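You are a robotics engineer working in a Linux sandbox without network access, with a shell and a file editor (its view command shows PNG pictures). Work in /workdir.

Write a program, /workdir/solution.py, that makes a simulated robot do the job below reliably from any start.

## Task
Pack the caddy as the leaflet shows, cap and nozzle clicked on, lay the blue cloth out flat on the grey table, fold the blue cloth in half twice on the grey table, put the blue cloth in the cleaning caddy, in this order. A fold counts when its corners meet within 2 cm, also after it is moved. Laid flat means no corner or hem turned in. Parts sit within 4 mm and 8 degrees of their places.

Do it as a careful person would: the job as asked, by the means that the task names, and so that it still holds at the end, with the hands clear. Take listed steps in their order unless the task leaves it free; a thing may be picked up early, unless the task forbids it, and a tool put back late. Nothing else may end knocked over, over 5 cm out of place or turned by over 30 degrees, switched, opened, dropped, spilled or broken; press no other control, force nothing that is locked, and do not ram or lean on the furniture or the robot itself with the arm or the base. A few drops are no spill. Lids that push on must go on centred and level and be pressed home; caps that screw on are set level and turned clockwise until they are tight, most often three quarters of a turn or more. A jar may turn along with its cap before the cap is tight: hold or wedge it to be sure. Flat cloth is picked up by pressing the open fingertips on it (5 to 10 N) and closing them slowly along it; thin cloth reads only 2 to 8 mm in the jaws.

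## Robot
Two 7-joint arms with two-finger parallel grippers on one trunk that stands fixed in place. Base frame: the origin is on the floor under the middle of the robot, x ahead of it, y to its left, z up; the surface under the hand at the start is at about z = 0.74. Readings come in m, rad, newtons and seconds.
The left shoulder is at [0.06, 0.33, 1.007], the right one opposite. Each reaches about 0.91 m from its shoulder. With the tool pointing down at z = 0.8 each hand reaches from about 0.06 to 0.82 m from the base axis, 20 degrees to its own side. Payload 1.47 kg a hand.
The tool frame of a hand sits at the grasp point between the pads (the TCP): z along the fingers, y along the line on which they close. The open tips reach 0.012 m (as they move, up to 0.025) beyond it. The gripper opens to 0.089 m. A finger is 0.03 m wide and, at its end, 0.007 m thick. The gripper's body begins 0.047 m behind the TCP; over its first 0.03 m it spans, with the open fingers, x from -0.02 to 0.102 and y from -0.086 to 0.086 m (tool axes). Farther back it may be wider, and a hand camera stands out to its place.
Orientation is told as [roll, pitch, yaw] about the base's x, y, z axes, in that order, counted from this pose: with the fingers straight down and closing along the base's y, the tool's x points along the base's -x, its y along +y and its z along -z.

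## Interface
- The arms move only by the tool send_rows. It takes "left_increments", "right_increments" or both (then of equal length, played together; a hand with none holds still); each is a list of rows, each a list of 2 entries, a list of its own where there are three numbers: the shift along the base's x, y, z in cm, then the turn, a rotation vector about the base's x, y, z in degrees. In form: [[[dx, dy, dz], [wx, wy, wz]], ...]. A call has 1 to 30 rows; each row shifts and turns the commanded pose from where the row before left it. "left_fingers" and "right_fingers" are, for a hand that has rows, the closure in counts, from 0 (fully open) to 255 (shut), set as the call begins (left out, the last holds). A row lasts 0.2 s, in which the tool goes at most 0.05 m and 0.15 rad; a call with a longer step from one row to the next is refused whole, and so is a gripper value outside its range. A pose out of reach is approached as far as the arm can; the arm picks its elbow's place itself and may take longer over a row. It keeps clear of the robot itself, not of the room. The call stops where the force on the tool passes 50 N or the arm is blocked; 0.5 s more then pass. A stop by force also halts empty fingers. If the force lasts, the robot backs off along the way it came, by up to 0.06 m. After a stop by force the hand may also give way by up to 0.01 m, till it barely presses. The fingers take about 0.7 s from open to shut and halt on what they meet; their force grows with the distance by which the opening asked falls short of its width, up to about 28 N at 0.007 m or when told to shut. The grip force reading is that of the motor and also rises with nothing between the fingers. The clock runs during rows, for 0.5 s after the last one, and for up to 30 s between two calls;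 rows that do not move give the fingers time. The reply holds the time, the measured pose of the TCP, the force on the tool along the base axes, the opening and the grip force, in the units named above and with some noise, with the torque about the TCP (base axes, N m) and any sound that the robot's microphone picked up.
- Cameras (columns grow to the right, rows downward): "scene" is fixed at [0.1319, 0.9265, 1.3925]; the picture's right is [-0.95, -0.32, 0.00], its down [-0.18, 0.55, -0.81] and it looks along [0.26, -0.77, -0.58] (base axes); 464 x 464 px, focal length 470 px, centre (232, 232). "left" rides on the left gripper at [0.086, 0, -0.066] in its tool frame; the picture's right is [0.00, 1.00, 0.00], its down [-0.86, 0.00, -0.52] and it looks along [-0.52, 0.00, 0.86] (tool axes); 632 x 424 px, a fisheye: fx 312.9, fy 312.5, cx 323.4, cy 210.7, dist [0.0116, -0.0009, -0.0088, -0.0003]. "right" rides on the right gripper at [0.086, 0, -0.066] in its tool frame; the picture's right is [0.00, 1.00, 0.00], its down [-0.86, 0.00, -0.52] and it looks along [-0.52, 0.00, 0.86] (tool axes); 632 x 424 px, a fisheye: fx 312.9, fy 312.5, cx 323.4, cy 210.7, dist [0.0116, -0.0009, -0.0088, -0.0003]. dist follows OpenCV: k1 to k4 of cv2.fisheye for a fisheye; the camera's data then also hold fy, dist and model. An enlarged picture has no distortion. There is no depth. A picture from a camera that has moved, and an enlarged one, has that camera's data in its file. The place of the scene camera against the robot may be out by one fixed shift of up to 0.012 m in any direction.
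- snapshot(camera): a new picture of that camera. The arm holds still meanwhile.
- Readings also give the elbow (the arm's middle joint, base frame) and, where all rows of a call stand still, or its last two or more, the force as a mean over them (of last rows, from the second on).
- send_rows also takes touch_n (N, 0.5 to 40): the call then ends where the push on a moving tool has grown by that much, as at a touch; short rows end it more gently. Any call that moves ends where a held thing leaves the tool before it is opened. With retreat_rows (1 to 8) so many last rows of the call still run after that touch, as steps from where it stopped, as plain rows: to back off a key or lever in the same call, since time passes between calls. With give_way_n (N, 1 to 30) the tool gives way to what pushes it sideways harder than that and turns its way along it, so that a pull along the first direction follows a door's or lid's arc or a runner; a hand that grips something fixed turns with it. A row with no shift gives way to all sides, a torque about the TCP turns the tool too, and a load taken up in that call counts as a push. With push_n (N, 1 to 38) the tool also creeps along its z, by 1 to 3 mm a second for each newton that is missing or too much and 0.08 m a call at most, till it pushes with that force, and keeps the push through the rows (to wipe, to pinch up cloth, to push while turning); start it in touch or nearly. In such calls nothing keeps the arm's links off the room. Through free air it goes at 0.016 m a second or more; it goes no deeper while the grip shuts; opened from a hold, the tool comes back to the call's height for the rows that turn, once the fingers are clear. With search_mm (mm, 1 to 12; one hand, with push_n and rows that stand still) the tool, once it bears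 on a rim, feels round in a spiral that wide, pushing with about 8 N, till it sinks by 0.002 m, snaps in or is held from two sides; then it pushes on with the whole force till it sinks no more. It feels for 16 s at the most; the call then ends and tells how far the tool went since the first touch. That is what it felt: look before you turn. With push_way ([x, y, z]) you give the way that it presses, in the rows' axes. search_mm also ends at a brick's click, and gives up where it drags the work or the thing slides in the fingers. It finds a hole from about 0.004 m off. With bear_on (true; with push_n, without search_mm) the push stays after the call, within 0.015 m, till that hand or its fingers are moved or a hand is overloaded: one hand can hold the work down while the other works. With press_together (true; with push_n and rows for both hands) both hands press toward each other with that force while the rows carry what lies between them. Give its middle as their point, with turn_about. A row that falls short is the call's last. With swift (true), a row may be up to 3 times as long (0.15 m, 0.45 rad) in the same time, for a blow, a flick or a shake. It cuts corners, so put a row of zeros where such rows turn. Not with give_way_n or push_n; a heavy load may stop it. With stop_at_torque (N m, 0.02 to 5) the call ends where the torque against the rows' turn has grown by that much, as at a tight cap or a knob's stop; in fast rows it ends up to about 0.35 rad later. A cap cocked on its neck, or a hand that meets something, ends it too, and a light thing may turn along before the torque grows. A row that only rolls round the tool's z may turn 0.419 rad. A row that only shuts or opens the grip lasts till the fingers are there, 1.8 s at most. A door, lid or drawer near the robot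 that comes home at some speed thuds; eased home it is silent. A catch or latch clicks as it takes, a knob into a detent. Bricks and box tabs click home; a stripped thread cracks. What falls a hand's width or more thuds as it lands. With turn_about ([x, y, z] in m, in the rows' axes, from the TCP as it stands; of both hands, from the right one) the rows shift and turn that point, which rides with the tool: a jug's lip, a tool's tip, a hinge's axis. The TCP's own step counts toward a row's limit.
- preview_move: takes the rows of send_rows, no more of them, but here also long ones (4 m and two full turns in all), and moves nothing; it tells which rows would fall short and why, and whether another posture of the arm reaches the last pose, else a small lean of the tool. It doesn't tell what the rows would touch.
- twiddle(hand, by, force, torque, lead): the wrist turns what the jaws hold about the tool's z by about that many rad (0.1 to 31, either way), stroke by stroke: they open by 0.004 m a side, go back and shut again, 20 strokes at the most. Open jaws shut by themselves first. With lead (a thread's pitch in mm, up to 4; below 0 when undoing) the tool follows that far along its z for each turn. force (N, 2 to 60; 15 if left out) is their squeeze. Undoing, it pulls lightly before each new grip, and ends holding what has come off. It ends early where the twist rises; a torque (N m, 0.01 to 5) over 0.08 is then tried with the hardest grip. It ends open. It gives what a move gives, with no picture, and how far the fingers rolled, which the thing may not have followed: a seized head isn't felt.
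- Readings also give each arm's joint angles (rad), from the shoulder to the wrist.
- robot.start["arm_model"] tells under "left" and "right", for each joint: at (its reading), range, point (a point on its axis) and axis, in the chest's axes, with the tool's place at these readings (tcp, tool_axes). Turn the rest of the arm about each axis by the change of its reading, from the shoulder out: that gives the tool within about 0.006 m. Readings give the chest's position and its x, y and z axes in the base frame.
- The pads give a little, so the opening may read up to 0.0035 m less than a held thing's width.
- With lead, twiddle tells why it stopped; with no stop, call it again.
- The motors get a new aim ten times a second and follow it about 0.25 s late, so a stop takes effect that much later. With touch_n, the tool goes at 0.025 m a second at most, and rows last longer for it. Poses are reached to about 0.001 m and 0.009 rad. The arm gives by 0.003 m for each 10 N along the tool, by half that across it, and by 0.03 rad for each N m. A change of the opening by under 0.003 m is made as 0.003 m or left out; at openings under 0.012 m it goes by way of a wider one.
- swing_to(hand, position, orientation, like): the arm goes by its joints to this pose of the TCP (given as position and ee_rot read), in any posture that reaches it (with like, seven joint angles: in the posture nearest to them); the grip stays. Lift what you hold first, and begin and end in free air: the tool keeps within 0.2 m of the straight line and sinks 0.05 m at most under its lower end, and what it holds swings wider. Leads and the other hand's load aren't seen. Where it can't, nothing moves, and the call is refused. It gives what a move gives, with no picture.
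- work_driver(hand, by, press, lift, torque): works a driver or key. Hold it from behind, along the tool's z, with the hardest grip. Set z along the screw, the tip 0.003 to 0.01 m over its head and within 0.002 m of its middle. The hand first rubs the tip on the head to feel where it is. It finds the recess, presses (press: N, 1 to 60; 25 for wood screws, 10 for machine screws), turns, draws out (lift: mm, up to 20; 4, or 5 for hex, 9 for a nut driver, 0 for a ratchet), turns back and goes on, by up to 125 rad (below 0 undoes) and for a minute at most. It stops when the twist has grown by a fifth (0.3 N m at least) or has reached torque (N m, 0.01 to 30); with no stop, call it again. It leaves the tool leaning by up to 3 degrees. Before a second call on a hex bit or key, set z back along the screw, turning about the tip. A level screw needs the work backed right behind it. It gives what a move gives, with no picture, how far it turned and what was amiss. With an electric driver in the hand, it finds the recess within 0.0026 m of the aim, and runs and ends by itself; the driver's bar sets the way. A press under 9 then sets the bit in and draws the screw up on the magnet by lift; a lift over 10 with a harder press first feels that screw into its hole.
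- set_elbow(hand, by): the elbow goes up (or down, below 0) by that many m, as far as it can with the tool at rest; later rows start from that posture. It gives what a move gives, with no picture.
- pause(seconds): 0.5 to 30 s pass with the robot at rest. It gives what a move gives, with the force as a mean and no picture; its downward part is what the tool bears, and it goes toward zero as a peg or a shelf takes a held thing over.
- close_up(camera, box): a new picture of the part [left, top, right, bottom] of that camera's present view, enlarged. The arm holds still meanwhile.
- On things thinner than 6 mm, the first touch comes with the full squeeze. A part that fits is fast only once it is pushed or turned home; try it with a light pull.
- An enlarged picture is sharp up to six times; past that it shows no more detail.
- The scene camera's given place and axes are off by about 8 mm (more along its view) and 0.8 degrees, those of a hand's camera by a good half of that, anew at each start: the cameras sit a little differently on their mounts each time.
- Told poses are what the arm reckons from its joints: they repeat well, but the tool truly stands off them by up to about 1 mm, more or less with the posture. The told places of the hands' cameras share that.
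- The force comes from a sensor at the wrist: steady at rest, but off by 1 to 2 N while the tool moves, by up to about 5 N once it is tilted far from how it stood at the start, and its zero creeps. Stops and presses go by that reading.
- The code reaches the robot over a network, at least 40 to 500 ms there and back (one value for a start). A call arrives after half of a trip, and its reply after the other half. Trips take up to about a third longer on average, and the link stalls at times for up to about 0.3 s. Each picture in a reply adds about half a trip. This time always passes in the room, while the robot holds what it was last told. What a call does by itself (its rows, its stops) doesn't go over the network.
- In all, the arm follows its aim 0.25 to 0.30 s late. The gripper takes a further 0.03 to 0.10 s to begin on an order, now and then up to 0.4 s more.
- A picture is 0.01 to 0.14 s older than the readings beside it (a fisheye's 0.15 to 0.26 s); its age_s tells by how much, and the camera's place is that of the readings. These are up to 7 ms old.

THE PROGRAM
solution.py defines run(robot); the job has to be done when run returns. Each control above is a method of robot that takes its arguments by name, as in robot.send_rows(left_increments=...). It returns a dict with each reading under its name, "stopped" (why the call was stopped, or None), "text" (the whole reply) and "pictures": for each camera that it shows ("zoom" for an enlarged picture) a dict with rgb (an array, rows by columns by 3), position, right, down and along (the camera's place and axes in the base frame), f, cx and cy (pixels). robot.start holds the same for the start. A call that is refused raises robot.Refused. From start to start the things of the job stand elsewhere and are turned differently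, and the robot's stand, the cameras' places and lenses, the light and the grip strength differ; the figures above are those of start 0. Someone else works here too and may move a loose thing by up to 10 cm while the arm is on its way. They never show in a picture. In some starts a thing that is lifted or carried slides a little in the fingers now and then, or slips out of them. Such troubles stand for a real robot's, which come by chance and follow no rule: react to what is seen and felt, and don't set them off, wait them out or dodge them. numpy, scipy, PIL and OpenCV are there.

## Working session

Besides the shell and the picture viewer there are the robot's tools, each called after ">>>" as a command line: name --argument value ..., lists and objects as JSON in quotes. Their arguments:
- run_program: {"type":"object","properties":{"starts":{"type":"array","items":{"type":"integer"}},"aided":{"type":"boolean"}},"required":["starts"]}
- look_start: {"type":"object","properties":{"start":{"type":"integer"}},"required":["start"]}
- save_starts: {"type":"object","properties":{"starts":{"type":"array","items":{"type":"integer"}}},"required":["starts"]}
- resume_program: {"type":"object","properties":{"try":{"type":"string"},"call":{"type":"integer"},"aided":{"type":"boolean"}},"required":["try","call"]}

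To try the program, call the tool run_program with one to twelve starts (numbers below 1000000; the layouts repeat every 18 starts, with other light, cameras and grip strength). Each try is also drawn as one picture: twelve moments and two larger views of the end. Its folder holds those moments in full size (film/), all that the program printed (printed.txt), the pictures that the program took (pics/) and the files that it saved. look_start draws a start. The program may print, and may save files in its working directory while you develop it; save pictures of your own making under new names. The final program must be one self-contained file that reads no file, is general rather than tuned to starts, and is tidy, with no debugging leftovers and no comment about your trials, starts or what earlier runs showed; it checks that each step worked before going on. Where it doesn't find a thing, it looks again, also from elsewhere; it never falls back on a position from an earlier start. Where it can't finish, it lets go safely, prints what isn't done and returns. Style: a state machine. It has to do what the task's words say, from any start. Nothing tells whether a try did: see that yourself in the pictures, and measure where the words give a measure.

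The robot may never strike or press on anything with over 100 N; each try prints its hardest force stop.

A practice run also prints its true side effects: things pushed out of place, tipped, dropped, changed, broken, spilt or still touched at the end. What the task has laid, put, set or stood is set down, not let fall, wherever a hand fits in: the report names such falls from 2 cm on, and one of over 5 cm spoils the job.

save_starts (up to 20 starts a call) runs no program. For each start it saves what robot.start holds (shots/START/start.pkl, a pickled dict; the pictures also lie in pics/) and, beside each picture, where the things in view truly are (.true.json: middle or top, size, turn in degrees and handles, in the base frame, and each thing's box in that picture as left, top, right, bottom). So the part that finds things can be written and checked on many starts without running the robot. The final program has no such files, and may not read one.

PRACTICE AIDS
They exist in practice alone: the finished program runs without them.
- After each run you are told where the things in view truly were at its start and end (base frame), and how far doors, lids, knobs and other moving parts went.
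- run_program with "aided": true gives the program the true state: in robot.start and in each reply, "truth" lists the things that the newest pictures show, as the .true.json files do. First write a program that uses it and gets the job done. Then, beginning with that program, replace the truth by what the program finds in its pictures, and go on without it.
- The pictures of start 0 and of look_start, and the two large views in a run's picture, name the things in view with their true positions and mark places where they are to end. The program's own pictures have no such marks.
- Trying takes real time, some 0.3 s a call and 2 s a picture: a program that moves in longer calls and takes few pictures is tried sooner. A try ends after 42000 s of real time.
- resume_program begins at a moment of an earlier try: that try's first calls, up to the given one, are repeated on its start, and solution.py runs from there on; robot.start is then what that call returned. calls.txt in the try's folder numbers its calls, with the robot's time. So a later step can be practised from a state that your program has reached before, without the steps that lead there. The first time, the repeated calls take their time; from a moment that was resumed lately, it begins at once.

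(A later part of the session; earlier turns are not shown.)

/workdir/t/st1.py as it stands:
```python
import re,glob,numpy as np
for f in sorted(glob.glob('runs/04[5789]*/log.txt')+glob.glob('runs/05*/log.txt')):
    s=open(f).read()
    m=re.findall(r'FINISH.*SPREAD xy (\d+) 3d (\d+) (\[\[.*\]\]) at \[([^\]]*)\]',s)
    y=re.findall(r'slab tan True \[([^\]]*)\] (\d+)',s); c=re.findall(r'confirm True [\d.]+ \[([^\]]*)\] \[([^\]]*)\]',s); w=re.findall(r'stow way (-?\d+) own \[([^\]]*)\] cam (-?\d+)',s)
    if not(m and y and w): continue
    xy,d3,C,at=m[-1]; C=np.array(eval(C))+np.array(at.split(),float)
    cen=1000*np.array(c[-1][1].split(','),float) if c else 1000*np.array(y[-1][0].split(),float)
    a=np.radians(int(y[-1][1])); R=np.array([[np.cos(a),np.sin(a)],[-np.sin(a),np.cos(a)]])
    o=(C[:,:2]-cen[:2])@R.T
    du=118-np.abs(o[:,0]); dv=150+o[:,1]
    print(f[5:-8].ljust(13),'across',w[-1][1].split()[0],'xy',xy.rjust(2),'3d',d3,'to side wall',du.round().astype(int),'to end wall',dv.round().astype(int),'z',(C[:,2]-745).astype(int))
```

>>> run_program --starts '[101,112,113,114,115,116,117,118,119,120,121,122]' --aided true

```text
start 101: the program ran to its end; ended at 678 s after 287 calls; force stops 0; side effects: none; picture: runs/055_start101/film.png
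truly, at the start (base frame, m): cleaning caddy middle [0.45, -0.466, 0.755], turned -26.0 degrees; screen spray middle [0.576, 0.209, 0.758], turned 9.0 degrees; keyboard brush middle [0.425, 0.297, 0.802], turned -81.0 degrees; air blower middle [0.523, 0.431, 0.766], turned 2.0 degrees; spray cap middle [0.256, 0.221, 0.754], turned -57.0 degrees; blower nozzle middle [0.334, 0.277, 0.764], turned 93.0 degrees; blue cloth middle [0.369, -0.01, 0.761], its own corners [[0.395, 0.085, 0.741], [0.307, 0.003, 0.741], [0.332, -0.136, 0.741], [0.456, 0.043, 0.741]], 25% lying open; grey table top [0.595, -0.085, 0.74], turned 90.0 degrees; cleaning caddy top [0.434, -0.498, 0.745], turned -26.0 degrees; parts board middle [0.425, 0.297, 0.753], turned -81.0 degrees; caddy leaflet middle [0.858, -0.063, 0.873], turned -94.0 degrees
truly, at the end (base frame, m): cleaning caddy middle [0.444, -0.466, 0.755], turned -26.0 degrees; screen spray middle [0.42, -0.322, 0.798], turned 45.0 degrees; keyboard brush middle [0.496, -0.36, 0.802], turned -114.0 degrees; air blower middle [0.571, -0.397, 0.792], turned -59.0 degrees; spray cap middle [0.42, -0.322, 0.843], turned -130.0 degrees; blower nozzle middle [0.573, -0.398, 0.855], turned 117.0 degrees; blue cloth middle [0.443, -0.504, 0.749], its own corners [[0.461, -0.622, 0.748], [0.475, -0.619, 0.754], [0.479, -0.613, 0.76], [0.466, -0.616, 0.746]], 27% lying open; grey table top [0.595, -0.085, 0.74], turned 90.0 degrees; cleaning caddy top [0.428, -0.498, 0.745], turned -26.0 degrees; blue plug middle [0.482, -0.879, 0.746], turned 0.0 degrees
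truly, parts that move: cardboard file first side low ear turns from 90 (shut) to 0 (open) degrees: 0 at the start, 0 to 0 on the way, 0 at the end; cardboard file second side low ear turns from 90 (shut) to 0 (open) degrees: 0 at the start, 0 to 0 on the way, 0 at the end; cardboard file low outer wall turns from 90 (shut) to 0 (open) degrees: 0 at the start, 0 to 0 on the way, 0 at the end; cardboard file low wall top turns from 90 (shut) to 0 (open) degrees: -0 at the start, -0 to -0 on the way, -0 at the end; cardboard file low inner wall turns from 90 (shut) to 0 (open) degrees: -0 at the start, -0 to -0 on the way, -0 at the end
RIGID LIMIT nozzle
4 packed 5 done t=678 open 0.27 top 24 SPREAD xy 20 3d 23 [[-9, -4, 2], [5, -1, 8]

start 112: the program ran to its end; ended at 599 s after 242 calls; force stops 0; side effects: none; picture: runs/055_start112/film.png
truly, at the start (base frame, m): cleaning caddy middle [0.435, -0.289, 0.755], turned 151.0 degrees; screen spray middle [0.458, 0.396, 0.811], turned -94.0 degrees; keyboard brush middle [0.396, 0.401, 0.802], turned -94.0 degrees; air blower middle [0.52, 0.287, 0.766], turned 3.0 degrees; spray cap middle [0.224, 0.464, 0.754], turned -156.0 degrees; blower nozzle middle [0.409, 0.352, 0.746], turned -78.0 degrees; blue cloth middle [0.41, 0.029, 0.763], its own corners [[0.447, 0.132, 0.741], [0.374, 0.061, 0.741], [0.345, -0.113, 0.741], [0.52, 0.069, 0.742]], 26% lying open; grey table top [0.595, 0.015, 0.74], turned 90.0 degrees; cleaning caddy top [0.452, -0.257, 0.745], turned 151.0 degrees; parts board middle [0.396, 0.401, 0.753], turned -94.0 degrees
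truly, at the end (base frame, m): cleaning caddy middle [0.435, -0.288, 0.755], turned 151.0 degrees; screen spray middle [0.454, -0.432, 0.798], turned 130.0 degrees; keyboard brush middle [0.379, -0.392, 0.802], turned -139.0 degrees; air blower middle [0.303, -0.351, 0.792], turned 30.0 degrees; spray cap middle [0.454, -0.432, 0.843], turned -148.0 degrees; blower nozzle middle [0.303, -0.351, 0.853], turned 120.0 degrees; blue cloth middle [0.454, -0.245, 0.749], its own corners [[0.571, -0.24, 0.757], [0.57, -0.238, 0.746], [0.576, -0.246, 0.747], [0.571, -0.243, 0.756]], 26% lying open; grey table top [0.595, 0.015, 0.74], turned 90.0 degrees; cleaning caddy top [0.452, -0.257, 0.745], turned 151.0 degrees; parts board middle [0.399, 0.423, 0.753], turned -96.0 degrees; blue plug middle [0.482, -0.779, 0.746], turned 0.0 degrees; blue plug middle [0.534, -0.787, 0.746], turned 0.0 degrees
5 packed 5 done t=599 open 0.26 top 29 SPREAD xy 10 3d 12 [[-1, 2, 11], [-2, 4, 0]

start 113: the program ran to its end; ended at 475 s after 201 calls; force stops 0; side effects: none; picture: runs/055_start113/film.png
truly, at the start (base frame, m): cleaning caddy middle [0.417, -0.348, 0.755], turned 25.0 degrees; screen spray middle [0.561, 0.254, 0.758], turned -175.0 degrees; keyboard brush middle [0.393, 0.349, 0.802], turned -86.0 degrees; air blower middle [0.533, 0.464, 0.766], turned -2.0 degrees; spray cap middle [0.336, 0.379, 0.773], turned 66.0 degrees; blower nozzle middle [0.205, 0.307, 0.746], turned -29.0 degrees; blue cloth middle [0.45, 0.09, 0.759], its own corners [[0.491, 0.197, 0.741], [0.421, 0.1, 0.741], [0.368, -0.042, 0.741], [0.555, 0.11, 0.742]], 26% lying open; grey table top [0.595, 0.015, 0.74], turned 90.0 degrees; cleaning caddy top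 [0.432, -0.381, 0.745], turned 25.0 degrees; parts board middle [0.393, 0.349, 0.753], turned -86.0 degrees; teal t-shirt middle [0.813, -0.385, 0.776], its own corners (two of the hem, then the upper outer ends) [[0.734, -0.39, 0.745], [0.806, -0.382, 0.745], [0.862, -0.484, 0.745], [0.758, -0.309, 0.745]], the middle of its top edge [0.897, -0.408, 0.749], 20% lying open; returns basket middle [0.81, -0.395, 0.76], turned -90.0 degrees
truly, at the end (base frame, m): cleaning caddy middle [0.418, -0.347, 0.755], turned 25.0 degrees; screen spray middle [0.293, -0.275, 0.798], turned 104.0 degrees; keyboard brush middle [0.37, -0.239, 0.802], turned -130.0 degrees; air blower middle [0.447, -0.204, 0.792], turned 128.0 degrees; spray cap middle [0.293, -0.275, 0.843], turned 33.0 degrees; blower nozzle middle [0.448, -0.204, 0.853], turned -162.0 degrees; blue cloth middle [0.449, -0.373, 0.748], its own corners [[0.556, -0.429, 0.753], [0.554, -0.426, 0.757], [0.554, -0.42, 0.758], [0.554, -0.417, 0.746]], 27% lying open; grey table top [0.595, 0.015, 0.74], turned 90.0 degrees; cleaning caddy top [0.433, -0.38, 0.745], turned 25.0 degrees; blue plug middle [0.482, -0.779, 0.746], turned 0.0 degrees; blue plug middle [0.534, -0.787, 0.746], turned 0.0 degrees; parts board middle [0.393, 0.349, 0.753], turned -86.0 degrees
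truly, parts that move: cardboard file low inner wall turns from 90 (shut) to 0 (open) degrees: -0 at the start, -0 to -0 on the way, -0 at the end
5 packed 5 done t=475 open 0.27 top 20 SPREAD xy 12 3d 14 [[2, -6, 7], [0, -3, 11]

start 114: the program ran to its end; ended at 611 s after 270 calls; force stops 0; side effects: none; picture: runs/055_start114/film.png
truly, at the start (base frame, m): cleaning caddy middle [0.459, -0.435, 0.755], turned -161.0 degrees; screen spray middle [0.577, 0.344, 0.811], turned 51.0 degrees; keyboard brush middle [0.483, 0.288, 0.802], turned -76.0 degrees; air blower middle [0.633, 0.223, 0.766], turned -168.0 degrees; spray cap middle [0.352, 0.328, 0.754], turned -169.0 degrees; blower nozzle middle [0.532, 0.311, 0.764], turned 124.0 degrees; blue cloth middle [0.413, -0.066, 0.761], its own corners [[0.434, 0.034, 0.741], [0.351, -0.059, 0.741], [0.374, -0.185, 0.741], [0.496, -0.016, 0.741]], 25% lying open; grey table top [0.595, -0.085, 0.74], turned 90.0 degrees; cleaning caddy top [0.447, -0.401, 0.745], turned -161.0 degrees; parts board middle [0.483, 0.288, 0.753], turned -76.0 degrees
truly, at the end (base frame, m): cleaning caddy middle [0.458, -0.428, 0.755], turned -163.0 degrees; screen spray middle [0.573, -0.516, 0.798], turned -43.0 degrees; keyboard brush middle [0.493, -0.542, 0.802], turned -125.0 degrees; air blower middle [0.411, -0.566, 0.792], turned 19.0 degrees; spray cap middle [0.573, -0.516, 0.843], turned 74.0 degrees; blower nozzle middle [0.412, -0.565, 0.854], turned -55.0 degrees; blue cloth middle [0.442, -0.384, 0.749], its own corners [[0.332, -0.332, 0.748], [0.336, -0.335, 0.755], [0.338, -0.339, 0.764], [0.337, -0.337, 0.746]], 27% lying open; grey table top [0.595, -0.085, 0.74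], turned 90.0 degrees; cleaning caddy top [0.447, -0.394, 0.745], turned -163.0 degrees; blue plug middle [0.482, -0.879, 0.746], turned 0.0 degrees
truly, parts that move: cardboard file low outer wall turns from 90 (shut) to 0 (open) degrees: 0 at the start, 0 to 0 on the way, 0 at the end; cardboard file low wall top turns from 90 (shut) to 0 (open) degrees: -0 at the start, -0 to -0 on the way, -0 at the end; cardboard file first side low ear turns from 90 (shut) to 0 (open) degrees: 0 at the start, 0 to 0 on the way, 0 at the end; cardboard file first side turns from 90 (shut) to 0 (open) degrees: -0 at the start, -0 to -0 on the way, -0 at the end; cardboard file second side turns from 90 (shut) to 0 (open) degrees: -0 at the start, -0 to -0 on the way, -0 at the end; cardboard file second side low ear turns from 90 (shut) to 0 (open) degrees: 0 at the start, 0 to 0 on the way, 0 at the end; cardboard file low inner wall turns from 90 (shut) to 0 (open) degrees: -0 at the start, -0 to -0 on the way, -0 at the end
5 packed 5 done t=610 open 0.27 top 24 SPREAD xy 9 3d 18 [[-4, 4, 2], [0, 1, 9], [

start 115: the program ran to its end; ended at 434 s after 194 calls; force stops 0; side effects: none; picture: runs/055_start115/film.png
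truly, at the start (base frame, m): cleaning caddy middle [0.426, -0.499, 0.755], turned 35.0 degrees; screen spray middle [0.435, 0.359, 0.811], turned 170.0 degrees; keyboard brush middle [0.53, 0.314, 0.802], turned -101.0 degrees; air blower middle [0.678, 0.253, 0.805], turned 65.0 degrees; spray cap middle [0.376, 0.33, 0.773], turned -13.0 degrees; blower nozzle middle [0.601, 0.265, 0.764], turned 72.0 degrees; blue cloth middle [0.484, -0.026, 0.759], its own corners [[0.514, 0.082, 0.741], [0.456, -0.024, 0.741], [0.409, -0.156, 0.741], [0.592, 0.017, 0.744]], 27% lying open; grey table top [0.595, -0.085, 0.74], turned 90.0 degrees; cleaning caddy top [0.447, -0.529, 0.745], turned 35.0 degrees; parts board middle [0.53, 0.314, 0.753], turned -101.0 degrees
truly, at the end (base frame, m): cleaning caddy middle [0.415, -0.506, 0.755], turned 33.0 degrees; screen spray middle [0.279, -0.454, 0.798], turned 157.0 degrees; keyboard brush middle [0.351, -0.407, 0.802], turned -116.0 degrees; air blower middle [0.422, -0.362, 0.792], turned 21.0 degrees; spray cap middle [0.279, -0.454, 0.843], turned -66.0 degrees; blower nozzle middle [0.422, -0.362, 0.853], turned 73.0 degrees; blue cloth middle [0.452, -0.534, 0.749], its own corners [[0.57, -0.567, 0.748], [0.565, -0.558, 0.757], [0.563, -0.554, 0.757], [0.569, -0.564, 0.746]], 27% lying open; grey table top [0.595, -0.085, 0.74], turned 90.0 degrees; cleaning caddy top [0.435, -0.537, 0.745], turned 33.0 degrees; blue plug middle [0.482, -0.879, 0.746], turned 0.0 degrees
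5 packed 5 done t=434 open 0.27 top 25 SPREAD xy 14 3d 17 [[3, -6, 2], [-2, 3, 11]

start 116: the program ran to its end; ended at 564 s after 241 calls; force stops 0; side effects: none; picture: runs/055_start116/film.png
truly, at the start (base frame, m): cleaning caddy middle [0.445, -0.357, 0.755], turned -143.0 degrees; screen spray middle [0.314, 0.271, 0.811], turned -145.0 degrees; keyboard brush middle [0.392, 0.246, 0.802], turned -106.0 degrees; air blower middle [0.61, 0.161, 0.766], turned 86.0 degrees; spray cap middle [0.421, 0.339, 0.755], turned -103.0 degrees; blower nozzle middle [0.265, 0.3, 0.764], turned 166.0 degrees; blue cloth middle [0.444, -0.012, 0.759], its own corners [[0.477, 0.078, 0.741], [0.372, 0.005, 0.741], [0.369, -0.109, 0.741], [0.568, 0.027, 0.746]], 28% lying open; grey table top [0.595, -0.085, 0.74], turned 90.0 degrees; cleaning caddy top [0.423, -0.328, 0.745], turned -143.0 degrees; parts board middle [0.392, 0.246, 0.753], turned -106.0 degrees
truly, at the end (base frame, m): cleaning caddy middle [0.445, -0.357, 0.755], turned -143.0 degrees; screen spray middle [0.584, -0.4, 0.798], turned 140.0 degrees; keyboard brush middle [0.516, -0.451, 0.802], turned -166.0 degrees; air blower middle [0.448, -0.503, 0.792], turned 3.0 degrees; spray cap middle [0.584, -0.4, 0.843], turned -98.0 degrees; blower nozzle middle [0.448, -0.503, 0.853], turned -77.0 degrees; blue cloth middle [0.415, -0.322, 0.749], its own corners [[0.298, -0.301, 0.753], [0.296, -0.315, 0.76], [0.298, -0.316, 0.761], [0.299, -0.304, 0.746]], 27% lying open; grey table top [0.595, -0.085, 0.74], turned 90.0 degrees; cleaning caddy top [0.423, -0.328, 0.745], turned -143.0 degrees; blue plug middle [0.482, -0.879, 0.746], turned 0.0 degrees
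truly, parts that move: cardboard file first side turns from 90 (shut) to 0 (open) degrees: -0 at the start, -0 to -0 on the way, -0 at the end; cardboard file first side low ear turns from 90 (shut) to 0 (open) degrees: 0 at the start, 0 to 0 on the way, 0 at the end; cardboard file second side turns from 90 (shut) to 0 (open) degrees: -0 at the start, -0 to -0 on the way, -0 at the end; cardboard file second side low ear turns from 90 (shut) to 0 (open) degrees: 0 at the start, 0 to 0 on the way, 0 at the end; cardboard file low inner wall turns from 90 (shut) to 0 (open) degrees: -0 at the start, -0 to -0 on the way, -0 at the end; cardboard file low wall top turns from 90 (shut) to 0 (open) degrees: -0 at the start, -0 to -0 on the way, -0 at the end; cardboard file low outer wall turns from 90 (shut) to 0 (open) degrees: 0 at the start, 0 to 0 on the way, 0 at the end
5 packed 5 done t=564 open 0.27 top 21 SPREAD xy 15 3d 19 [[0, 8, 7], [-2, -6, 14]

start 117: the program ran to its end; ended at 491 s after 226 calls; force stops 0; side effects: none; picture: runs/055_start117/film.png
truly, at the start (base frame, m): cleaning caddy middle [0.485, -0.422, 0.755], turned 75.0 degrees; screen spray middle [0.331, 0.294, 0.811], turned 116.0 degrees; keyboard brush middle [0.457, 0.334, 0.802], turned -73.0 degrees; air blower middle [0.541, 0.243, 0.766], turned 60.0 degrees; spray cap middle [0.413, 0.25, 0.754], turned -163.0 degrees; blower nozzle middle [0.553, 0.427, 0.754], turned 178.0 degrees; blue cloth middle [0.418, 0.067, 0.762], its own corners [[0.452, 0.169, 0.741], [0.358, 0.083, 0.741], [0.358, -0.044, 0.741], [0.514, 0.126, 0.742]], 25% lying open; grey table top [0.595, -0.035, 0.74], turned 90.0 degrees; cleaning caddy top [0.52, -0.432, 0.745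], turned 75.0 degrees; parts board middle [0.457, 0.334, 0.753], turned -73.0 degrees
truly, at the end (base frame, m): cleaning caddy middle [0.485, -0.426, 0.755], turned 76.0 degrees; screen spray middle [0.35, -0.478, 0.798], turned 26.0 degrees; keyboard brush middle [0.372, -0.396, 0.802], turned -101.0 degrees; air blower middle [0.392, -0.313, 0.792], turned 72.0 degrees; spray cap middle [0.35, -0.478, 0.843], turned -78.0 degrees; blower nozzle middle [0.393, -0.316, 0.854], turned 112.0 degrees; blue cloth middle [0.539, -0.439, 0.749], its own corners [[0.636, -0.367, 0.748], [0.635, -0.372, 0.754], [0.634, -0.372, 0.76], [0.636, -0.368, 0.746]], 26% lying open; grey table top [0.595, -0.035, 0.74], turned 90.0 degrees; cleaning caddy top [0.52, -0.434, 0.745], turned 76.0 degrees; blue plug middle [0.482, -0.829, 0.746], turned 0.0 degrees; blue plug middle [0.534, -0.837, 0.746], turned 0.0 degrees
truly, parts that move: cardboard file low inner wall turns from 90 (shut) to 0 (open) degrees: -0 at the start, -0 to -0 on the way, -0 at the end
5 packed 5 done t=491 open 0.26 top 23 SPREAD xy 5 3d 14 [[1, 3, 2], [0, -2, 8], [

start 118: the program ran to its end; ended at 660 s after 312 calls; force stops 0; side effects: none; picture: runs/055_start118/film.png
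truly, at the start (base frame, m): cleaning caddy middle [0.448, -0.497, 0.755], turned 4.0 degrees; screen spray middle [0.3, 0.389, 0.758], turned -108.0 degrees; keyboard brush middle [0.518, 0.302, 0.802], turned -108.0 degrees; air blower middle [0.626, 0.145, 0.766], turned 155.0 degrees; spray cap middle [0.469, 0.416, 0.755], turned 111.0 degrees; blower nozzle middle [0.536, 0.235, 0.746], turned 39.0 degrees; blue cloth middle [0.441, 0.042, 0.761], its own corners [[0.474, 0.15, 0.741], [0.4, 0.071, 0.741], [0.377, -0.086, 0.741], [0.559, 0.046, 0.745]], 24% lying open; grey table top [0.595, -0.085, 0.74], turned 90.0 degrees; cleaning caddy top [0.45, -0.533, 0.745], turned 4.0 degrees; parts board middle [0.518, 0.302, 0.753], turned -108.0 degrees; teal t-shirt middle [0.813, -0.485, 0.776], its own corners (two of the hem, then the upper outer ends) [[0.734, -0.49, 0.745], [0.806, -0.482, 0.745], [0.863, -0.584, 0.745], [0.758, -0.409, 0.745]], the middle of its top edge [0.897, -0.508, 0.749], 20% lying open
truly, at the end (base frame, m): cleaning caddy middle [0.443, -0.501, 0.755], turned 5.0 degrees; screen spray middle [0.35, -0.39, 0.798], turned 66.0 degrees; keyboard brush middle [0.434, -0.384, 0.802], turned 132.0 degrees; air blower middle [0.518, -0.377, 0.792], turned -45.0 degrees; spray cap middle [0.35, -0.39, 0.843], turned 178.0 degrees; blower nozzle middle [0.518, -0.377, 0.853], turned 73.0 degrees; blue cloth middle [0.463, -0.543, 0.749], its own corners [[0.544, -0.625, 0.748], [0.533, -0.635, 0.751], [0.535, -0.633, 0.754], [0.548, -0.626, 0.746]], 27% lying open; grey table top [0.595, -0.085, 0.74], turned 90.0 degrees; cleaning caddy top [0.446, -0.537, 0.745], turned 5.0 degrees; blue plug middle [0.482, -0.879, 0.746],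 turned 0.0 degrees
truly, parts that move: cardboard file low inner wall turns from 90 (shut) to 0 (open) degrees: -0 at the start, -0 to -0 on the way, -0 at the end
5 packed 5 done t=660 open 0.27 top 23 SPREAD xy 17 3d 18 [[4, 5, 2], [-7, -5, 5],

start 119: the program ran to its end; ended at 546 s after 247 calls; force stops 0; side effects: none; picture: runs/055_start119/film.png
truly, at the start (base frame, m): cleaning caddy middle [0.45, -0.466, 0.755], turned -26.0 degrees; screen spray middle [0.576, 0.209, 0.758], turned 9.0 degrees; keyboard brush middle [0.425, 0.297, 0.802], turned -81.0 degrees; air blower middle [0.523, 0.431, 0.766], turned 2.0 degrees; spray cap middle [0.256, 0.221, 0.754], turned -57.0 degrees; blower nozzle middle [0.334, 0.277, 0.764], turned 93.0 degrees; blue cloth middle [0.369, -0.01, 0.761], its own corners [[0.395, 0.085, 0.741], [0.307, 0.003, 0.741], [0.332, -0.136, 0.741], [0.456, 0.043, 0.741]], 25% lying open; grey table top [0.595, -0.085, 0.74], turned 90.0 degrees; cleaning caddy top [0.434, -0.498, 0.745], turned -26.0 degrees; parts board middle [0.425, 0.297, 0.753], turned -81.0 degrees; caddy leaflet middle [0.858, -0.063, 0.873], turned -94.0 degrees
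truly, at the end (base frame, m): cleaning caddy middle [0.45, -0.465, 0.755], turned -26.0 degrees; screen spray middle [0.426, -0.322, 0.798], turned 45.0 degrees; keyboard brush middle [0.501, -0.359, 0.802], turned -111.0 degrees; air blower middle [0.578, -0.397, 0.792], turned -61.0 degrees; spray cap middle [0.426, -0.322, 0.843], turned -99.0 degrees; blower nozzle middle [0.578, -0.397, 0.853], turned -92.0 degrees; blue cloth middle [0.449, -0.517, 0.748], its own corners [[0.47, -0.632, 0.751], [0.468, -0.632, 0.752], [0.472, -0.63, 0.755], [0.47, -0.63, 0.749]], 26% lying open; grey table top [0.595, -0.085, 0.74], turned 90.0 degrees; cleaning caddy top [0.434, -0.498, 0.745], turned -26.0 degrees; blue plug middle [0.482, -0.879, 0.746], turned 0.0 degrees
truly, parts that move: cardboard file low outer wall turns from 90 (shut) to 0 (open) degrees: 0 at the start, 0 to 0 on the way, 0 at the end; cardboard file low wall top turns from 90 (shut) to 0 (open) degrees: -0 at the start, -0 to -0 on the way, -0 at the end; cardboard file low inner wall turns from 90 (shut) to 0 (open) degrees: -0 at the start, -0 to -0 on the way, -0 at the end
5 packed 5 done t=545 open 0.26 top 22 SPREAD xy 4 3d 6 [[0, -1, 2], [-2, -1, 3],

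start 120: the program ran to its end; ended at 573 s after 242 calls; force stops 0; side effects: none; picture: runs/055_start120/film.png
truly, at the start (base frame, m): cleaning caddy middle [0.446, -0.427, 0.755], turned 46.0 degrees; screen spray middle [0.567, 0.428, 0.759], turned 169.0 degrees; keyboard brush middle [0.512, 0.303, 0.802], turned -100.0 degrees; air blower middle [0.731, 0.195, 0.766], turned 20.0 degrees; spray cap middle [0.648, 0.318, 0.773], turned -69.0 degrees; blower nozzle middle [0.424, 0.265, 0.746], turned -140.0 degrees; blue cloth middle [0.493, -0.031, 0.763], its own corners [[0.51, 0.071, 0.741], [0.452, -0.034, 0.741], [0.469, -0.177, 0.741], [0.566, 0.043, 0.747]], 26% lying open; grey table top [0.595, -0.085, 0.74], turned 90.0 degrees; cleaning caddy top [0.472, -0.452, 0.745], turned 46.0 degrees; parts board middle [0.512, 0.303, 0.753], turned -100.0 degrees
truly, at the end (base frame, m): cleaning caddy middle [0.445, -0.429, 0.755], turned 47.0 degrees; screen spray middle [0.3, -0.411, 0.798], turned -39.0 degrees; keyboard brush middle [0.359, -0.349, 0.802], turned -130.0 degrees; air blower middle [0.418, -0.287, 0.792], turned -82.0 degrees; spray cap middle [0.3, -0.411, 0.843], turned -169.0 degrees; blower nozzle middle [0.418, -0.287, 0.853], turned 56.0 degrees; blue cloth middle [0.484, -0.458, 0.749], its own corners [[0.605, -0.453, 0.747], [0.6, -0.454, 0.758], [0.599, -0.457, 0.759], [0.603, -0.448, 0.746]], 27% lying open; grey table top [0.595, -0.085, 0.74], turned 90.0 degrees; cleaning caddy top [0.471, -0.454, 0.745], turned 47.0 degrees; blue plug middle [0.482, -0.88, 0.746], turned 0.0 degrees
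truly, parts that move: cardboard file low inner wall turns from 90 (shut) to 0 (open) degrees: -0 at the start, -0 to -0 on the way, -0 at the end
5 packed 5 done t=573 open 0.27 top 23 SPREAD xy 9 3d 16 [[3, 0, 1], [-2, -1, 12],

start 121: the program ran to its end; ended at 521 s after 244 calls; force stops 0; side effects: none; picture: runs/055_start121/film.png
truly, at the start (base frame, m): cleaning caddy middle [0.453, -0.346, 0.755], turned 119.0 degrees; screen spray middle [0.36, 0.147, 0.759], turned 4.0 degrees; keyboard brush middle [0.382, 0.275, 0.802], turned -84.0 degrees; air blower middle [0.533, 0.298, 0.805], turned -96.0 degrees; spray cap middle [0.454, 0.306, 0.773], turned -95.0 degrees; blower nozzle middle [0.348, 0.271, 0.764], turned 99.0 degrees; blue cloth middle [0.392, -0.056, 0.763], its own corners [[0.403, 0.055, 0.741], [0.338, -0.037, 0.741], [0.352, -0.171, 0.741], [0.481, 0.006, 0.741]], 23% lying open; grey table top [0.595, -0.085, 0.74], turned 90.0 degrees; cleaning caddy top [0.484, -0.329, 0.745], turned 119.0 degrees; parts board middle [0.382, 0.275, 0.753], turned -84.0 degrees
truly, at the end (base frame, m): cleaning caddy middle [0.45, -0.347, 0.755], turned 120.0 degrees; screen spray middle [0.388, -0.479, 0.798], turned 175.0 degrees; keyboard brush middle [0.347, -0.406, 0.802], turned -53.0 degrees; air blower middle [0.305, -0.332, 0.792], turned -135.0 degrees; spray cap middle [0.388, -0.479, 0.843], turned -154.0 degrees; blower nozzle middle [0.307, -0.332, 0.854], turned 27.0 degrees; blue cloth middle [0.494, -0.332, 0.748], its own corners [[0.608, -0.369, 0.752], [0.605, -0.366, 0.757], [0.604, -0.362, 0.758], [0.605, -0.372, 0.748]], 27% lying open; grey table top [0.595, -0.085, 0.74], turned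 90.0 degrees; cleaning caddy top [0.481, -0.329, 0.745], turned 120.0 degrees; blue plug middle [0.482, -0.879, 0.746], turned 0.0 degrees
5 packed 5 done t=521 open 0.27 top 20 SPREAD xy 10 3d 14 [[2, -2, 4], [-1, 1, 9],

start 122: the program ran to its end; ended at 729 s after 302 calls; force stops 0; side effects: cc cloth is still touched; picture: runs/055_start122/film.png
truly, at the start (base frame, m): cleaning caddy middle [0.457, -0.304, 0.755], turned 121.0 degrees; screen spray middle [0.438, 0.257, 0.758], turned 174.0 degrees; keyboard brush middle [0.421, 0.372, 0.802], turned -98.0 degrees; air blower middle [0.562, 0.317, 0.805], turned -147.0 degrees; spray cap middle [0.478, 0.438, 0.754], turned 126.0 degrees; blower nozzle middle [0.553, 0.422, 0.746], turned 152.0 degrees; blue cloth middle [0.391, 0.142, 0.757], its own corners [[0.431, 0.231, 0.741], [0.338, 0.173, 0.741], [0.301, 0.052, 0.741], [0.519, 0.174, 0.744]], 29% lying open; grey table top [0.595, 0.015, 0.74], turned 90.0 degrees; cleaning caddy top [0.488, -0.285, 0.745], turned 121.0 degrees; parts board middle [0.421, 0.372, 0.753], turned -98.0 degrees
truly, at the end (base frame, m): cleaning caddy middle [0.456, -0.301, 0.755], turned 120.0 degrees; screen spray middle [0.396, -0.433, 0.798], turned 176.0 degrees; keyboard brush middle [0.353, -0.36, 0.802], turned -143.0 degrees; air blower middle [0.311, -0.285, 0.792], turned 161.0 degrees; spray cap middle [0.396, -0.433, 0.843], turned 144.0 degrees; blower nozzle middle [0.311, -0.286, 0.853], turned -61.0 degrees; blue cloth middle [0.286, 0.098, 0.763], its own corners [[0.235, 0.038, 0.828], [0.227, 0.043, 0.839], [0.225, 0.052, 0.845], [0.236, 0.039, 0.831]], 22% lying open; grey table top [0.595, 0.015, 0.74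], turned 90.0 degrees; cleaning caddy top [0.487, -0.283, 0.745], turned 120.0 degrees; parts board middle [0.421, 0.373, 0.753], turned -98.0 degrees
GIVEUP dev limit
5 packed 4 done t=728 open 0.22 top 104 SPREAD xy 17 3d 23 [[4, -5, 0], [-4, 0, 10
```

```bash
cd /workdir && python3 t/st1.py | grep 055_; echo; sed -n '/FIND_PART blower/,/AFTER_PACKING/p' runs/055_start101/log.txt | grep -v "^      parts\|slab " | cut -c1-210 | head -130
```

```text
055_start101  across 1. xy 20 3d 23 to side wall [34 23 22 32] to end wall [17 26 33 25] z [ 3  9 15  1]
055_start112  across -1. xy 10 3d 12 to side wall [22 24 15 21] to end wall [42 41 45 45] z [12  1  2 11]
055_start113  across 1. xy 12 3d 14 to side wall [28 28 26 24] to end wall [17 21 26 29] z [ 8 12 13  1]
055_start114  across 1. xy  9 3d 18 to side wall [26 29 29 29] to end wall [21 25 30 28] z [ 3 10 19  1]
055_start115  across 1. xy 14 3d 17 to side wall [21 21 20 20] to end wall [14 25 29 17] z [ 3 12 12  1]
055_start116  across 1. xy 15 3d 19 to side wall [34 24 25 33] to end wall [17 27 29 20] z [ 8 15 16  1]
055_start117  across 1. xy  5 3d 14 to side wall [24 29 30 25] to end wall [18 18 18 18] z [ 3  9 15  1]
055_start118  across 1. xy 17 3d 18 to side wall [28 40 38 24] to end wall [18  9 10 16] z [3 6 9 1]
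055_start119  across 1. xy  4 3d 6 to side wall [27 29 26 28] to end wall [ 9  8 11 10] z [ 6  7 10  4]
055_start120  across 1. xy  9 3d 16 to side wall [26 31 33 24] to end wall [17 20 18 21] z [ 2 13 14  1]
055_start121  across -1. xy 10 3d 14 to side wall [20 24 28 19] to end wall [24 25 24 28] z [ 7 12 13  3]

#67 t=170.9 real=298 FIND_PART blower | r [ 0.4729 -0.4399  0.8402] gap 88.7
#69 t=173.9 real=303 REACH_FOR_PART blower | r [ 0.4728 -0.4401  0.8402] gap 88.7
      plan left g-82/50 1.41: az285 ln0 c0.00 o70 > az360 ln0 c0.00 o70 @0.50,0.15
      see blower s0.83 [0.5225 0.4312 0.766 ] t82.6 ERR[-0.5  0.2 -0. ] T83
      plan left g-82/50 1.35: az279 ln0 c0.00 o70 > az360 ln0 c0.00 o70 @0.50,0.15
#72 t=185.1 real=317 GRASP_PART blower | l [0.5234 0.4353 0.8371] gap 88.7
#75 t=191.5 real=325 CARRY_PART blower | l [0.5222 0.4338 0.774 ] gap 42.8
#76 t=195.7 real=332 SET_PART_DOWN blower | l [0.4949 0.1501 0.8174] gap 42.8
   #78 send_rows STOP stopped in row 5 (left hand): the force on the tool changed by as much as was asked; the commanded pose now li
      down -0.2 F [0.1 0.  0.4]
#80 t=202.9 real=343 REACH_FOR_PART blower | l [0.4947 0.1498 0.8489] gap 70.4
      plan right g65/50 0.86: az180 ln-17 c0.06 o70 > az75 ln65 c0.37 o70 FINAL
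      see blower s0.77 [0.4999 0.1499 0.766 ] t82.7 ERR[ 0.9 -0.1 -0. ] T83
      plan right g65/50 0.69: az182 ln-17 c0.06 o70 > az75 ln65 c0.37 o70 FINAL
#84 t=218.0 real=361 GRASP_PART blower | r [0.4733 0.1507 0.8369] gap 88.7
#87 t=224.1 real=368 CARRY_PART blower | r [0.4956 0.1497 0.7741] gap 42.8
      seat True caddy s0.98 hole ERR[ 0.6 -0.1 -0.1]
#90 t=233.7 real=385 AIM_PART blower | r [ 0.5567 -0.4588  0.8691] gap 42.8
      held nominal blower s1.00 [ 0.5586 -0.4515  0.8638] t0.2 ERR[ 0.6 -0.5 -0.2] T1 | fit blower s0.32 [ 0.5585 -0.452   0.8629] t0.2 ERR[ 0.5 -1.  -1.1] T1 d_tool [-1. -0. -0.] dang 0.0
#91 t=233.7 real=387 SEAT_PART blower | r [ 0.5567 -0.4588  0.8691] gap 42.8
   #93 send_rows STOP stopped in row 10 (right hand): the force on the tool changed by as much as was asked; the commanded pose now 
      down 0.2 F [ 0.1 -0.5 -0.1]
#95 t=241.9 real=399 CHECK_SEAT blower | r [ 0.5557 -0.4591  0.8353] gap 70.0
      seated True blower s1.00 [ 0.5738 -0.3953  0.7917] t0.3 ERR[ 0.8 -1.3 -0.3] T0 off [ 0.4 -1.2 -0.8]
#97 t=243.0 real=402 NOTE_PACKED blower | r [ 0.5558 -0.459   0.8353] gap 88.7
#97 t=243.0 real=402 NEXT_PART blower | r [ 0.5558 -0.459   0.8353] gap 88.7
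#97 t=243.0 real=402 FIND_PART cap | r [ 0.5558 -0.459   0.8353] gap 88.7
#99 t=246.6 real=407 REACH_FOR_PART cap | r [ 0.5559 -0.459   0.8352] gap 88.7
      plan left g90/17 2.20: az209 ln0 c0.88 o47 > az240 ln0 c0.00 o47 @0.57,0.06
      see cap s0.00 [0.2515 0.1479 0.7538] t90.0 ERR[ 0.5 -0.1 -0.2] T90
      plan right g75/19 0.76: az7 ln-14 c0.10 o47 > az255 ln75 c0.26 o47 FINAL
#103 t=261.5 real=425 REACH_FOR_PART cap | r [ 0.2504 -0.6401  1.0198] gap 88.7
      plan right g75/19 0.76: az7 ln-14 c0.10 o47 > az255 ln75 c0.26 o47 FINAL
      see cap s0.93 [0.252  0.1481 0.7539] t90.0 ERR[ 1.   0.1 -0.1] T90
      plan right g75/19 0.66: az8 ln-15 c0.10 o47 > az255 ln75 c0.26 o47 FINAL
#106 t=274.8 real=438 GRASP_PART cap | r [0.2764 0.1507 0.8327] gap 88.7
#109 t=280.3 real=444 CARRY_PART cap | r [0.2602 0.1495 0.771 ] gap 28.1
      seat True caddy s0.91 base spray s1.00 [ 0.4208 -0.3187  0.7979] t0.1 ERR[ 0.8  1.3 -0.1] T0
#112 t=290.1 real=464 AIM_PART cap | r [ 0.4418 -0.2418  0.911 ] gap 28.1
      held nominal cap s1.00 [ 0.4373 -0.2583  0.9027] t0.1 ERR[-0.7 -0.3  0.7] T0 | fit cap s0.69 [ 0.4377 -0.2572  0.901 ] t0.3 ERR[-0.3  0.8 -1. ] T0 d_tool [-2.  -0.  -0.7] dang 0.2
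#113 t=290.1 real=465 SEAT_PART cap | r [ 0.4418 -0.2418  0.911 ] gap 28.1
   #115 send_rows STOP stopped in row 8 (right hand): the force on the tool changed by as much as was asked; the commanded pose now l
      down 10.6 F [-0.2 -0.2  0.3]
   #116 send_rows TEXT heard: snap
      press 37 {} z 0.8513 F [-6.4  0.  36.2] gap 28.1 True [0.421, -0.319, 0.843]
      press 2 {} z 0.8518 F [-1.1 -1.5  2.8] gap 28.1 True [0.421, -0.32, 0.843]
#119 t=300.8 real=485 CHECK_SEAT cap | r [ 0.4413 -0.2422  0.8769] gap 47.5
      seated True cap s0.60 [ 0.4206 -0.3189  0.8417] t0.1 ERR[-0.4  1.1 -1.3] T0 off [ 0.3  0.2 -0.8]
#121 t=302.1 real=487 NOTE_PACKED cap | r [ 0.4414 -0.2422  0.8769] gap 88.7
#121 t=302.1 real=487 NEXT_PART cap | r [ 0.4414 -0.2422  0.8769] gap 88.7
#121 t=302.1 real=487 FIND_PART nozzle | r [ 0.4414 -0.2422  0.8769] gap 88.7
#124 t=311.9 real=498 REACH_FOR_PART nozzle | r [ 0.2497 -0.6404  1.0207] gap 88.7
      plan right g0/12 0.32: az59 ln0 c0.00 o34 > az344 ln0 c0.01 o34 FINAL
      see nozzle s0.94 [0.3341 0.2769 0.7639] t100.0 ERR[ 0.1 -0.1 -0.1] T100
      plan right g100/12 1.40: az35 ln0 c0.00 o34 > az300 ln0 c0.00 o34 @0.50,0.15
#128 t=324.7 real=515 REACH_FOR_PART nozzle | r [0.3285 0.2727 0.8523] gap 88.7
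      plan right g100/12 1.40: az35 ln0 c0.00 o34 > az300 ln0 c0.00 o34 @0.50,0.15
      see nozzle s0.79 [0.3336 0.2771 0.7639] t100.0 ERR[-0.4  0.1 -0.1] T100
      plan right g100/12 1.40: az35 ln0 c0.00 o34 > az300 ln0 c0.00 o34 @0.50,0.15
#130 t=330.3 real=525 GRASP_PART nozzle | r [0.3263 0.2703 0.8496] gap 88.7
#133 t=337.2 real=532 CARRY_PART nozzle | r [0.325  0.2709 0.7846] gap 14.4
#134 t=341.4 real=540 SET_PART_DOWN nozzle | r [0.495  0.1542 0.8121] gap 14.4
   #136 send_rows STOP stopped in row 5 (right hand): the force on the tool changed by as much as was asked; the commanded pose now l
      down 0.6 F [-0.1  0.1 -0.2]
#138 t=348.2 real=550 REACH_FOR_PART nozzle | r [0.4946 0.1543 0.8421] gap 34.4
      plan right g-45/13 0.89: az120 ln54 c0.28 o34 > az284 ln-44 c0.16 o34 FINAL
      see nozzle s0.96 [0.5005 0.1432 0.746 ] t100.0 ERR[ 1.5 -0.8 -0. ] T100
      plan right g-45/13 0.84: az122 ln55 c0.29 o34 > az284 ln-44 c0.16 o34 FINAL
#140 t=355.0 real=559 GRASP_PART nozzle | r [0.5283 0.0976 0.8068] gap 88.7
#143 t=361.2 real=565 CARRY_PART nozzle | r [0.5023 0.142  0.7689] gap 14.8
   #144 send_rows STOP stopped in row 28 (right hand): the held thing left the tool; the commanded pose is now the measured one
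   #144 send_rows TEXT heard: thud
      NOT ARRIVED right [  7.2 118.9 -41.4] q [ 0.038  0.316  0.34   1.862 -0.316  1.1    0.841] want [ 0.1808  0.084  -0.0002  2.0708 -0.4184  0.9991  1.7207]
#144 t=367.3 real=576 PART_DROPPED nozzle | r [ 0.558  -0.19    0.8934] gap 0.0
#144 t=367.3 real=576 FIND_PART nozzle | r [ 0.558  -0.19    0.8934] gap 0.0
#146 t=369.6 real=584 REACH_FOR_PART nozzle | r [ 0.5399 -0.1498  1.0591] gap 88.7
      plan NO PLAN
      see None
#149 t=376.3 real=593 FIND_PART nozzle | r [ 0.4402 -0.1135  0.8886] gap 88.7
#151 t=379.6 real=601 REACH_FOR_PART nozzle | r [ 0.5414 -0.1499  1.0594] gap 88.7
      plan left g100/12 2.32: az0 ln0 c0.11 o34 > az300 ln0 c0.00 o34 @0.50,0.15
      see None
#155 t=392.0 real=617 FIND_PART nozzle | r [ 0.2495 -0.6393  1.0204] gap 88.7
#161 t=402.3 real=631 REACH_FOR_PART nozzle | r [ 0.2495 -0.6393  1.0204] gap 88.7
      plan right g100/32 3.33: az135 ln0 c1.20 o22 > az254 ln100 c0.92 o33 FINAL
      see nozzle s0.96 [ 0.3985 -0.2526  0.746 ] t100.0 ERR[ 0.5 -0.6 -0. ] T100
      plan right g100/32 2.68: az135 ln0 c0.71 o33 > az254 ln100 c0.92 o33 FINAL
#164 t=413.8 real=644 GRASP_PART nozzle | r [ 0.395  -0.2465  0.8329] gap 88.7
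#167 t=419.8 real=650 CARRY_PART nozzle | r [ 0.3926 -0.246   0.7669] gap 14.4
      seat True caddy s0.82 base blower s1.00 [ 0.5738 -0.3934  0.7915] t0.1 ERR[ 0.8  0.6 -0.5] T0
#171 t=433.6 real=677 AIM_PART nozzle | r [ 0.5955 -0.3109  0.8753] gap 12.8
      held nominal nozzle s1.00 [ 0.5898 -0.3323  0.8703] t0.2 ERR[-0.2 -0.3  3.3] T2 | fit nozzle s0.27 [ 0.5898 -0.3327  0.8707] t0.3 ERR[-0.2 -0.7  3.7] T2 d_tool [ 0.4 -0.   0.4] dang 0.0
#172 t=433.6 real=678 SEAT_PART nozzle | r [ 0.5955 -0.3109  0.8753] gap 12.8
   #174 send_rows STOP stopped in row 2 (right hand): the force on the tool changed by as much as was asked; the commanded pose now l
      down 14.2 F [ 0.1 -0.9  0.2]
      press 37 {} z 0.8635 F [-0.4  8.  31.4] gap 13.1 False [0.578, -0.388, 0.856]
      press 2 {} z 0.8646 F [1.7 3.8 8.1] gap 13.1 False [0.577, -0.389, 0.857]
   #177 send_rows TEXT the right tool went since the first touch: [-0.004, -0.0029, 0.0002]
      press 36 {'search_mm': 5} z 0.8648 F [3.  1.4 6.4] gap 13.1 False [0.573, -0.392, 0.857]
      press 37 {} z 0.8630 F [ 0.8  6.9 38. ] gap 13.1 False [0.575, -0.392, 0.856]
      press 2 {} z 0.8638 F [3.5 2.5 9.4] gap 13.1 False [0.574, -0.392, 0.856]
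#181 t=463.5 real=746 CHECK_SEAT nozzle | r [ 0.5904 -0.3115  0.857 ] gap 34.0
#183 t=465.0 real=748 NOTE_PACKED nozzle | r [ 0.5903 -0.3117  0.857 ] gap 88.4
#183 t=465.0 real=748 PRESS_HOME nozzle | r [ 0.5903 -0.3117  0.857 ] gap 88.4
      press 18 {} z 0.8656 F [-0.9 -1.8 16. ] gap 14.8 False [0.575, -0.392, 0.859]
      press 2 {} z 0.8656 F [ 0.8 -2.2  4.6] gap 14.8 False [0.573, -0.392, 0.859]
   #200 send_rows STOP stopped in row 9 (right hand): the force on the tool changed by as much as was asked; the commanded pose now l
      down 8.4 F [ 0.1 -0.5  0.2]
      press 37 {} z 0.9018 F [ 2.1 -0.3 32.6] gap 0.0 False [0.577, -0.398, 0.855]
      press 2 {} z 0.9021 F [ 1.1 -0.1 12.3] gap 0.0 False [0.573, -0.398, 0.855]
#203 t=507.2 real=805 CHECK_SEAT nozzle | r [ 0.5721 -0.3941  0.9309] gap 0.0
GIVEUP dev limit {'reach the spray': 1, 'pick up the spray': 1, 'carry the spray': 1, 'seat the spray': 1, 'find the brush': 2, 'reach the brush': 2, 'pick up the brush': 2, 'carry the brush': 3, 'seat the brus
#203 t=507 real=805 AFTER_PACKING gaps 88.7 0.0 apart 1086 open 0.25 top 71 C [[395, 85, 1], [307, 3, 1], [332, -136, 1], [456, 43, 1]]
```

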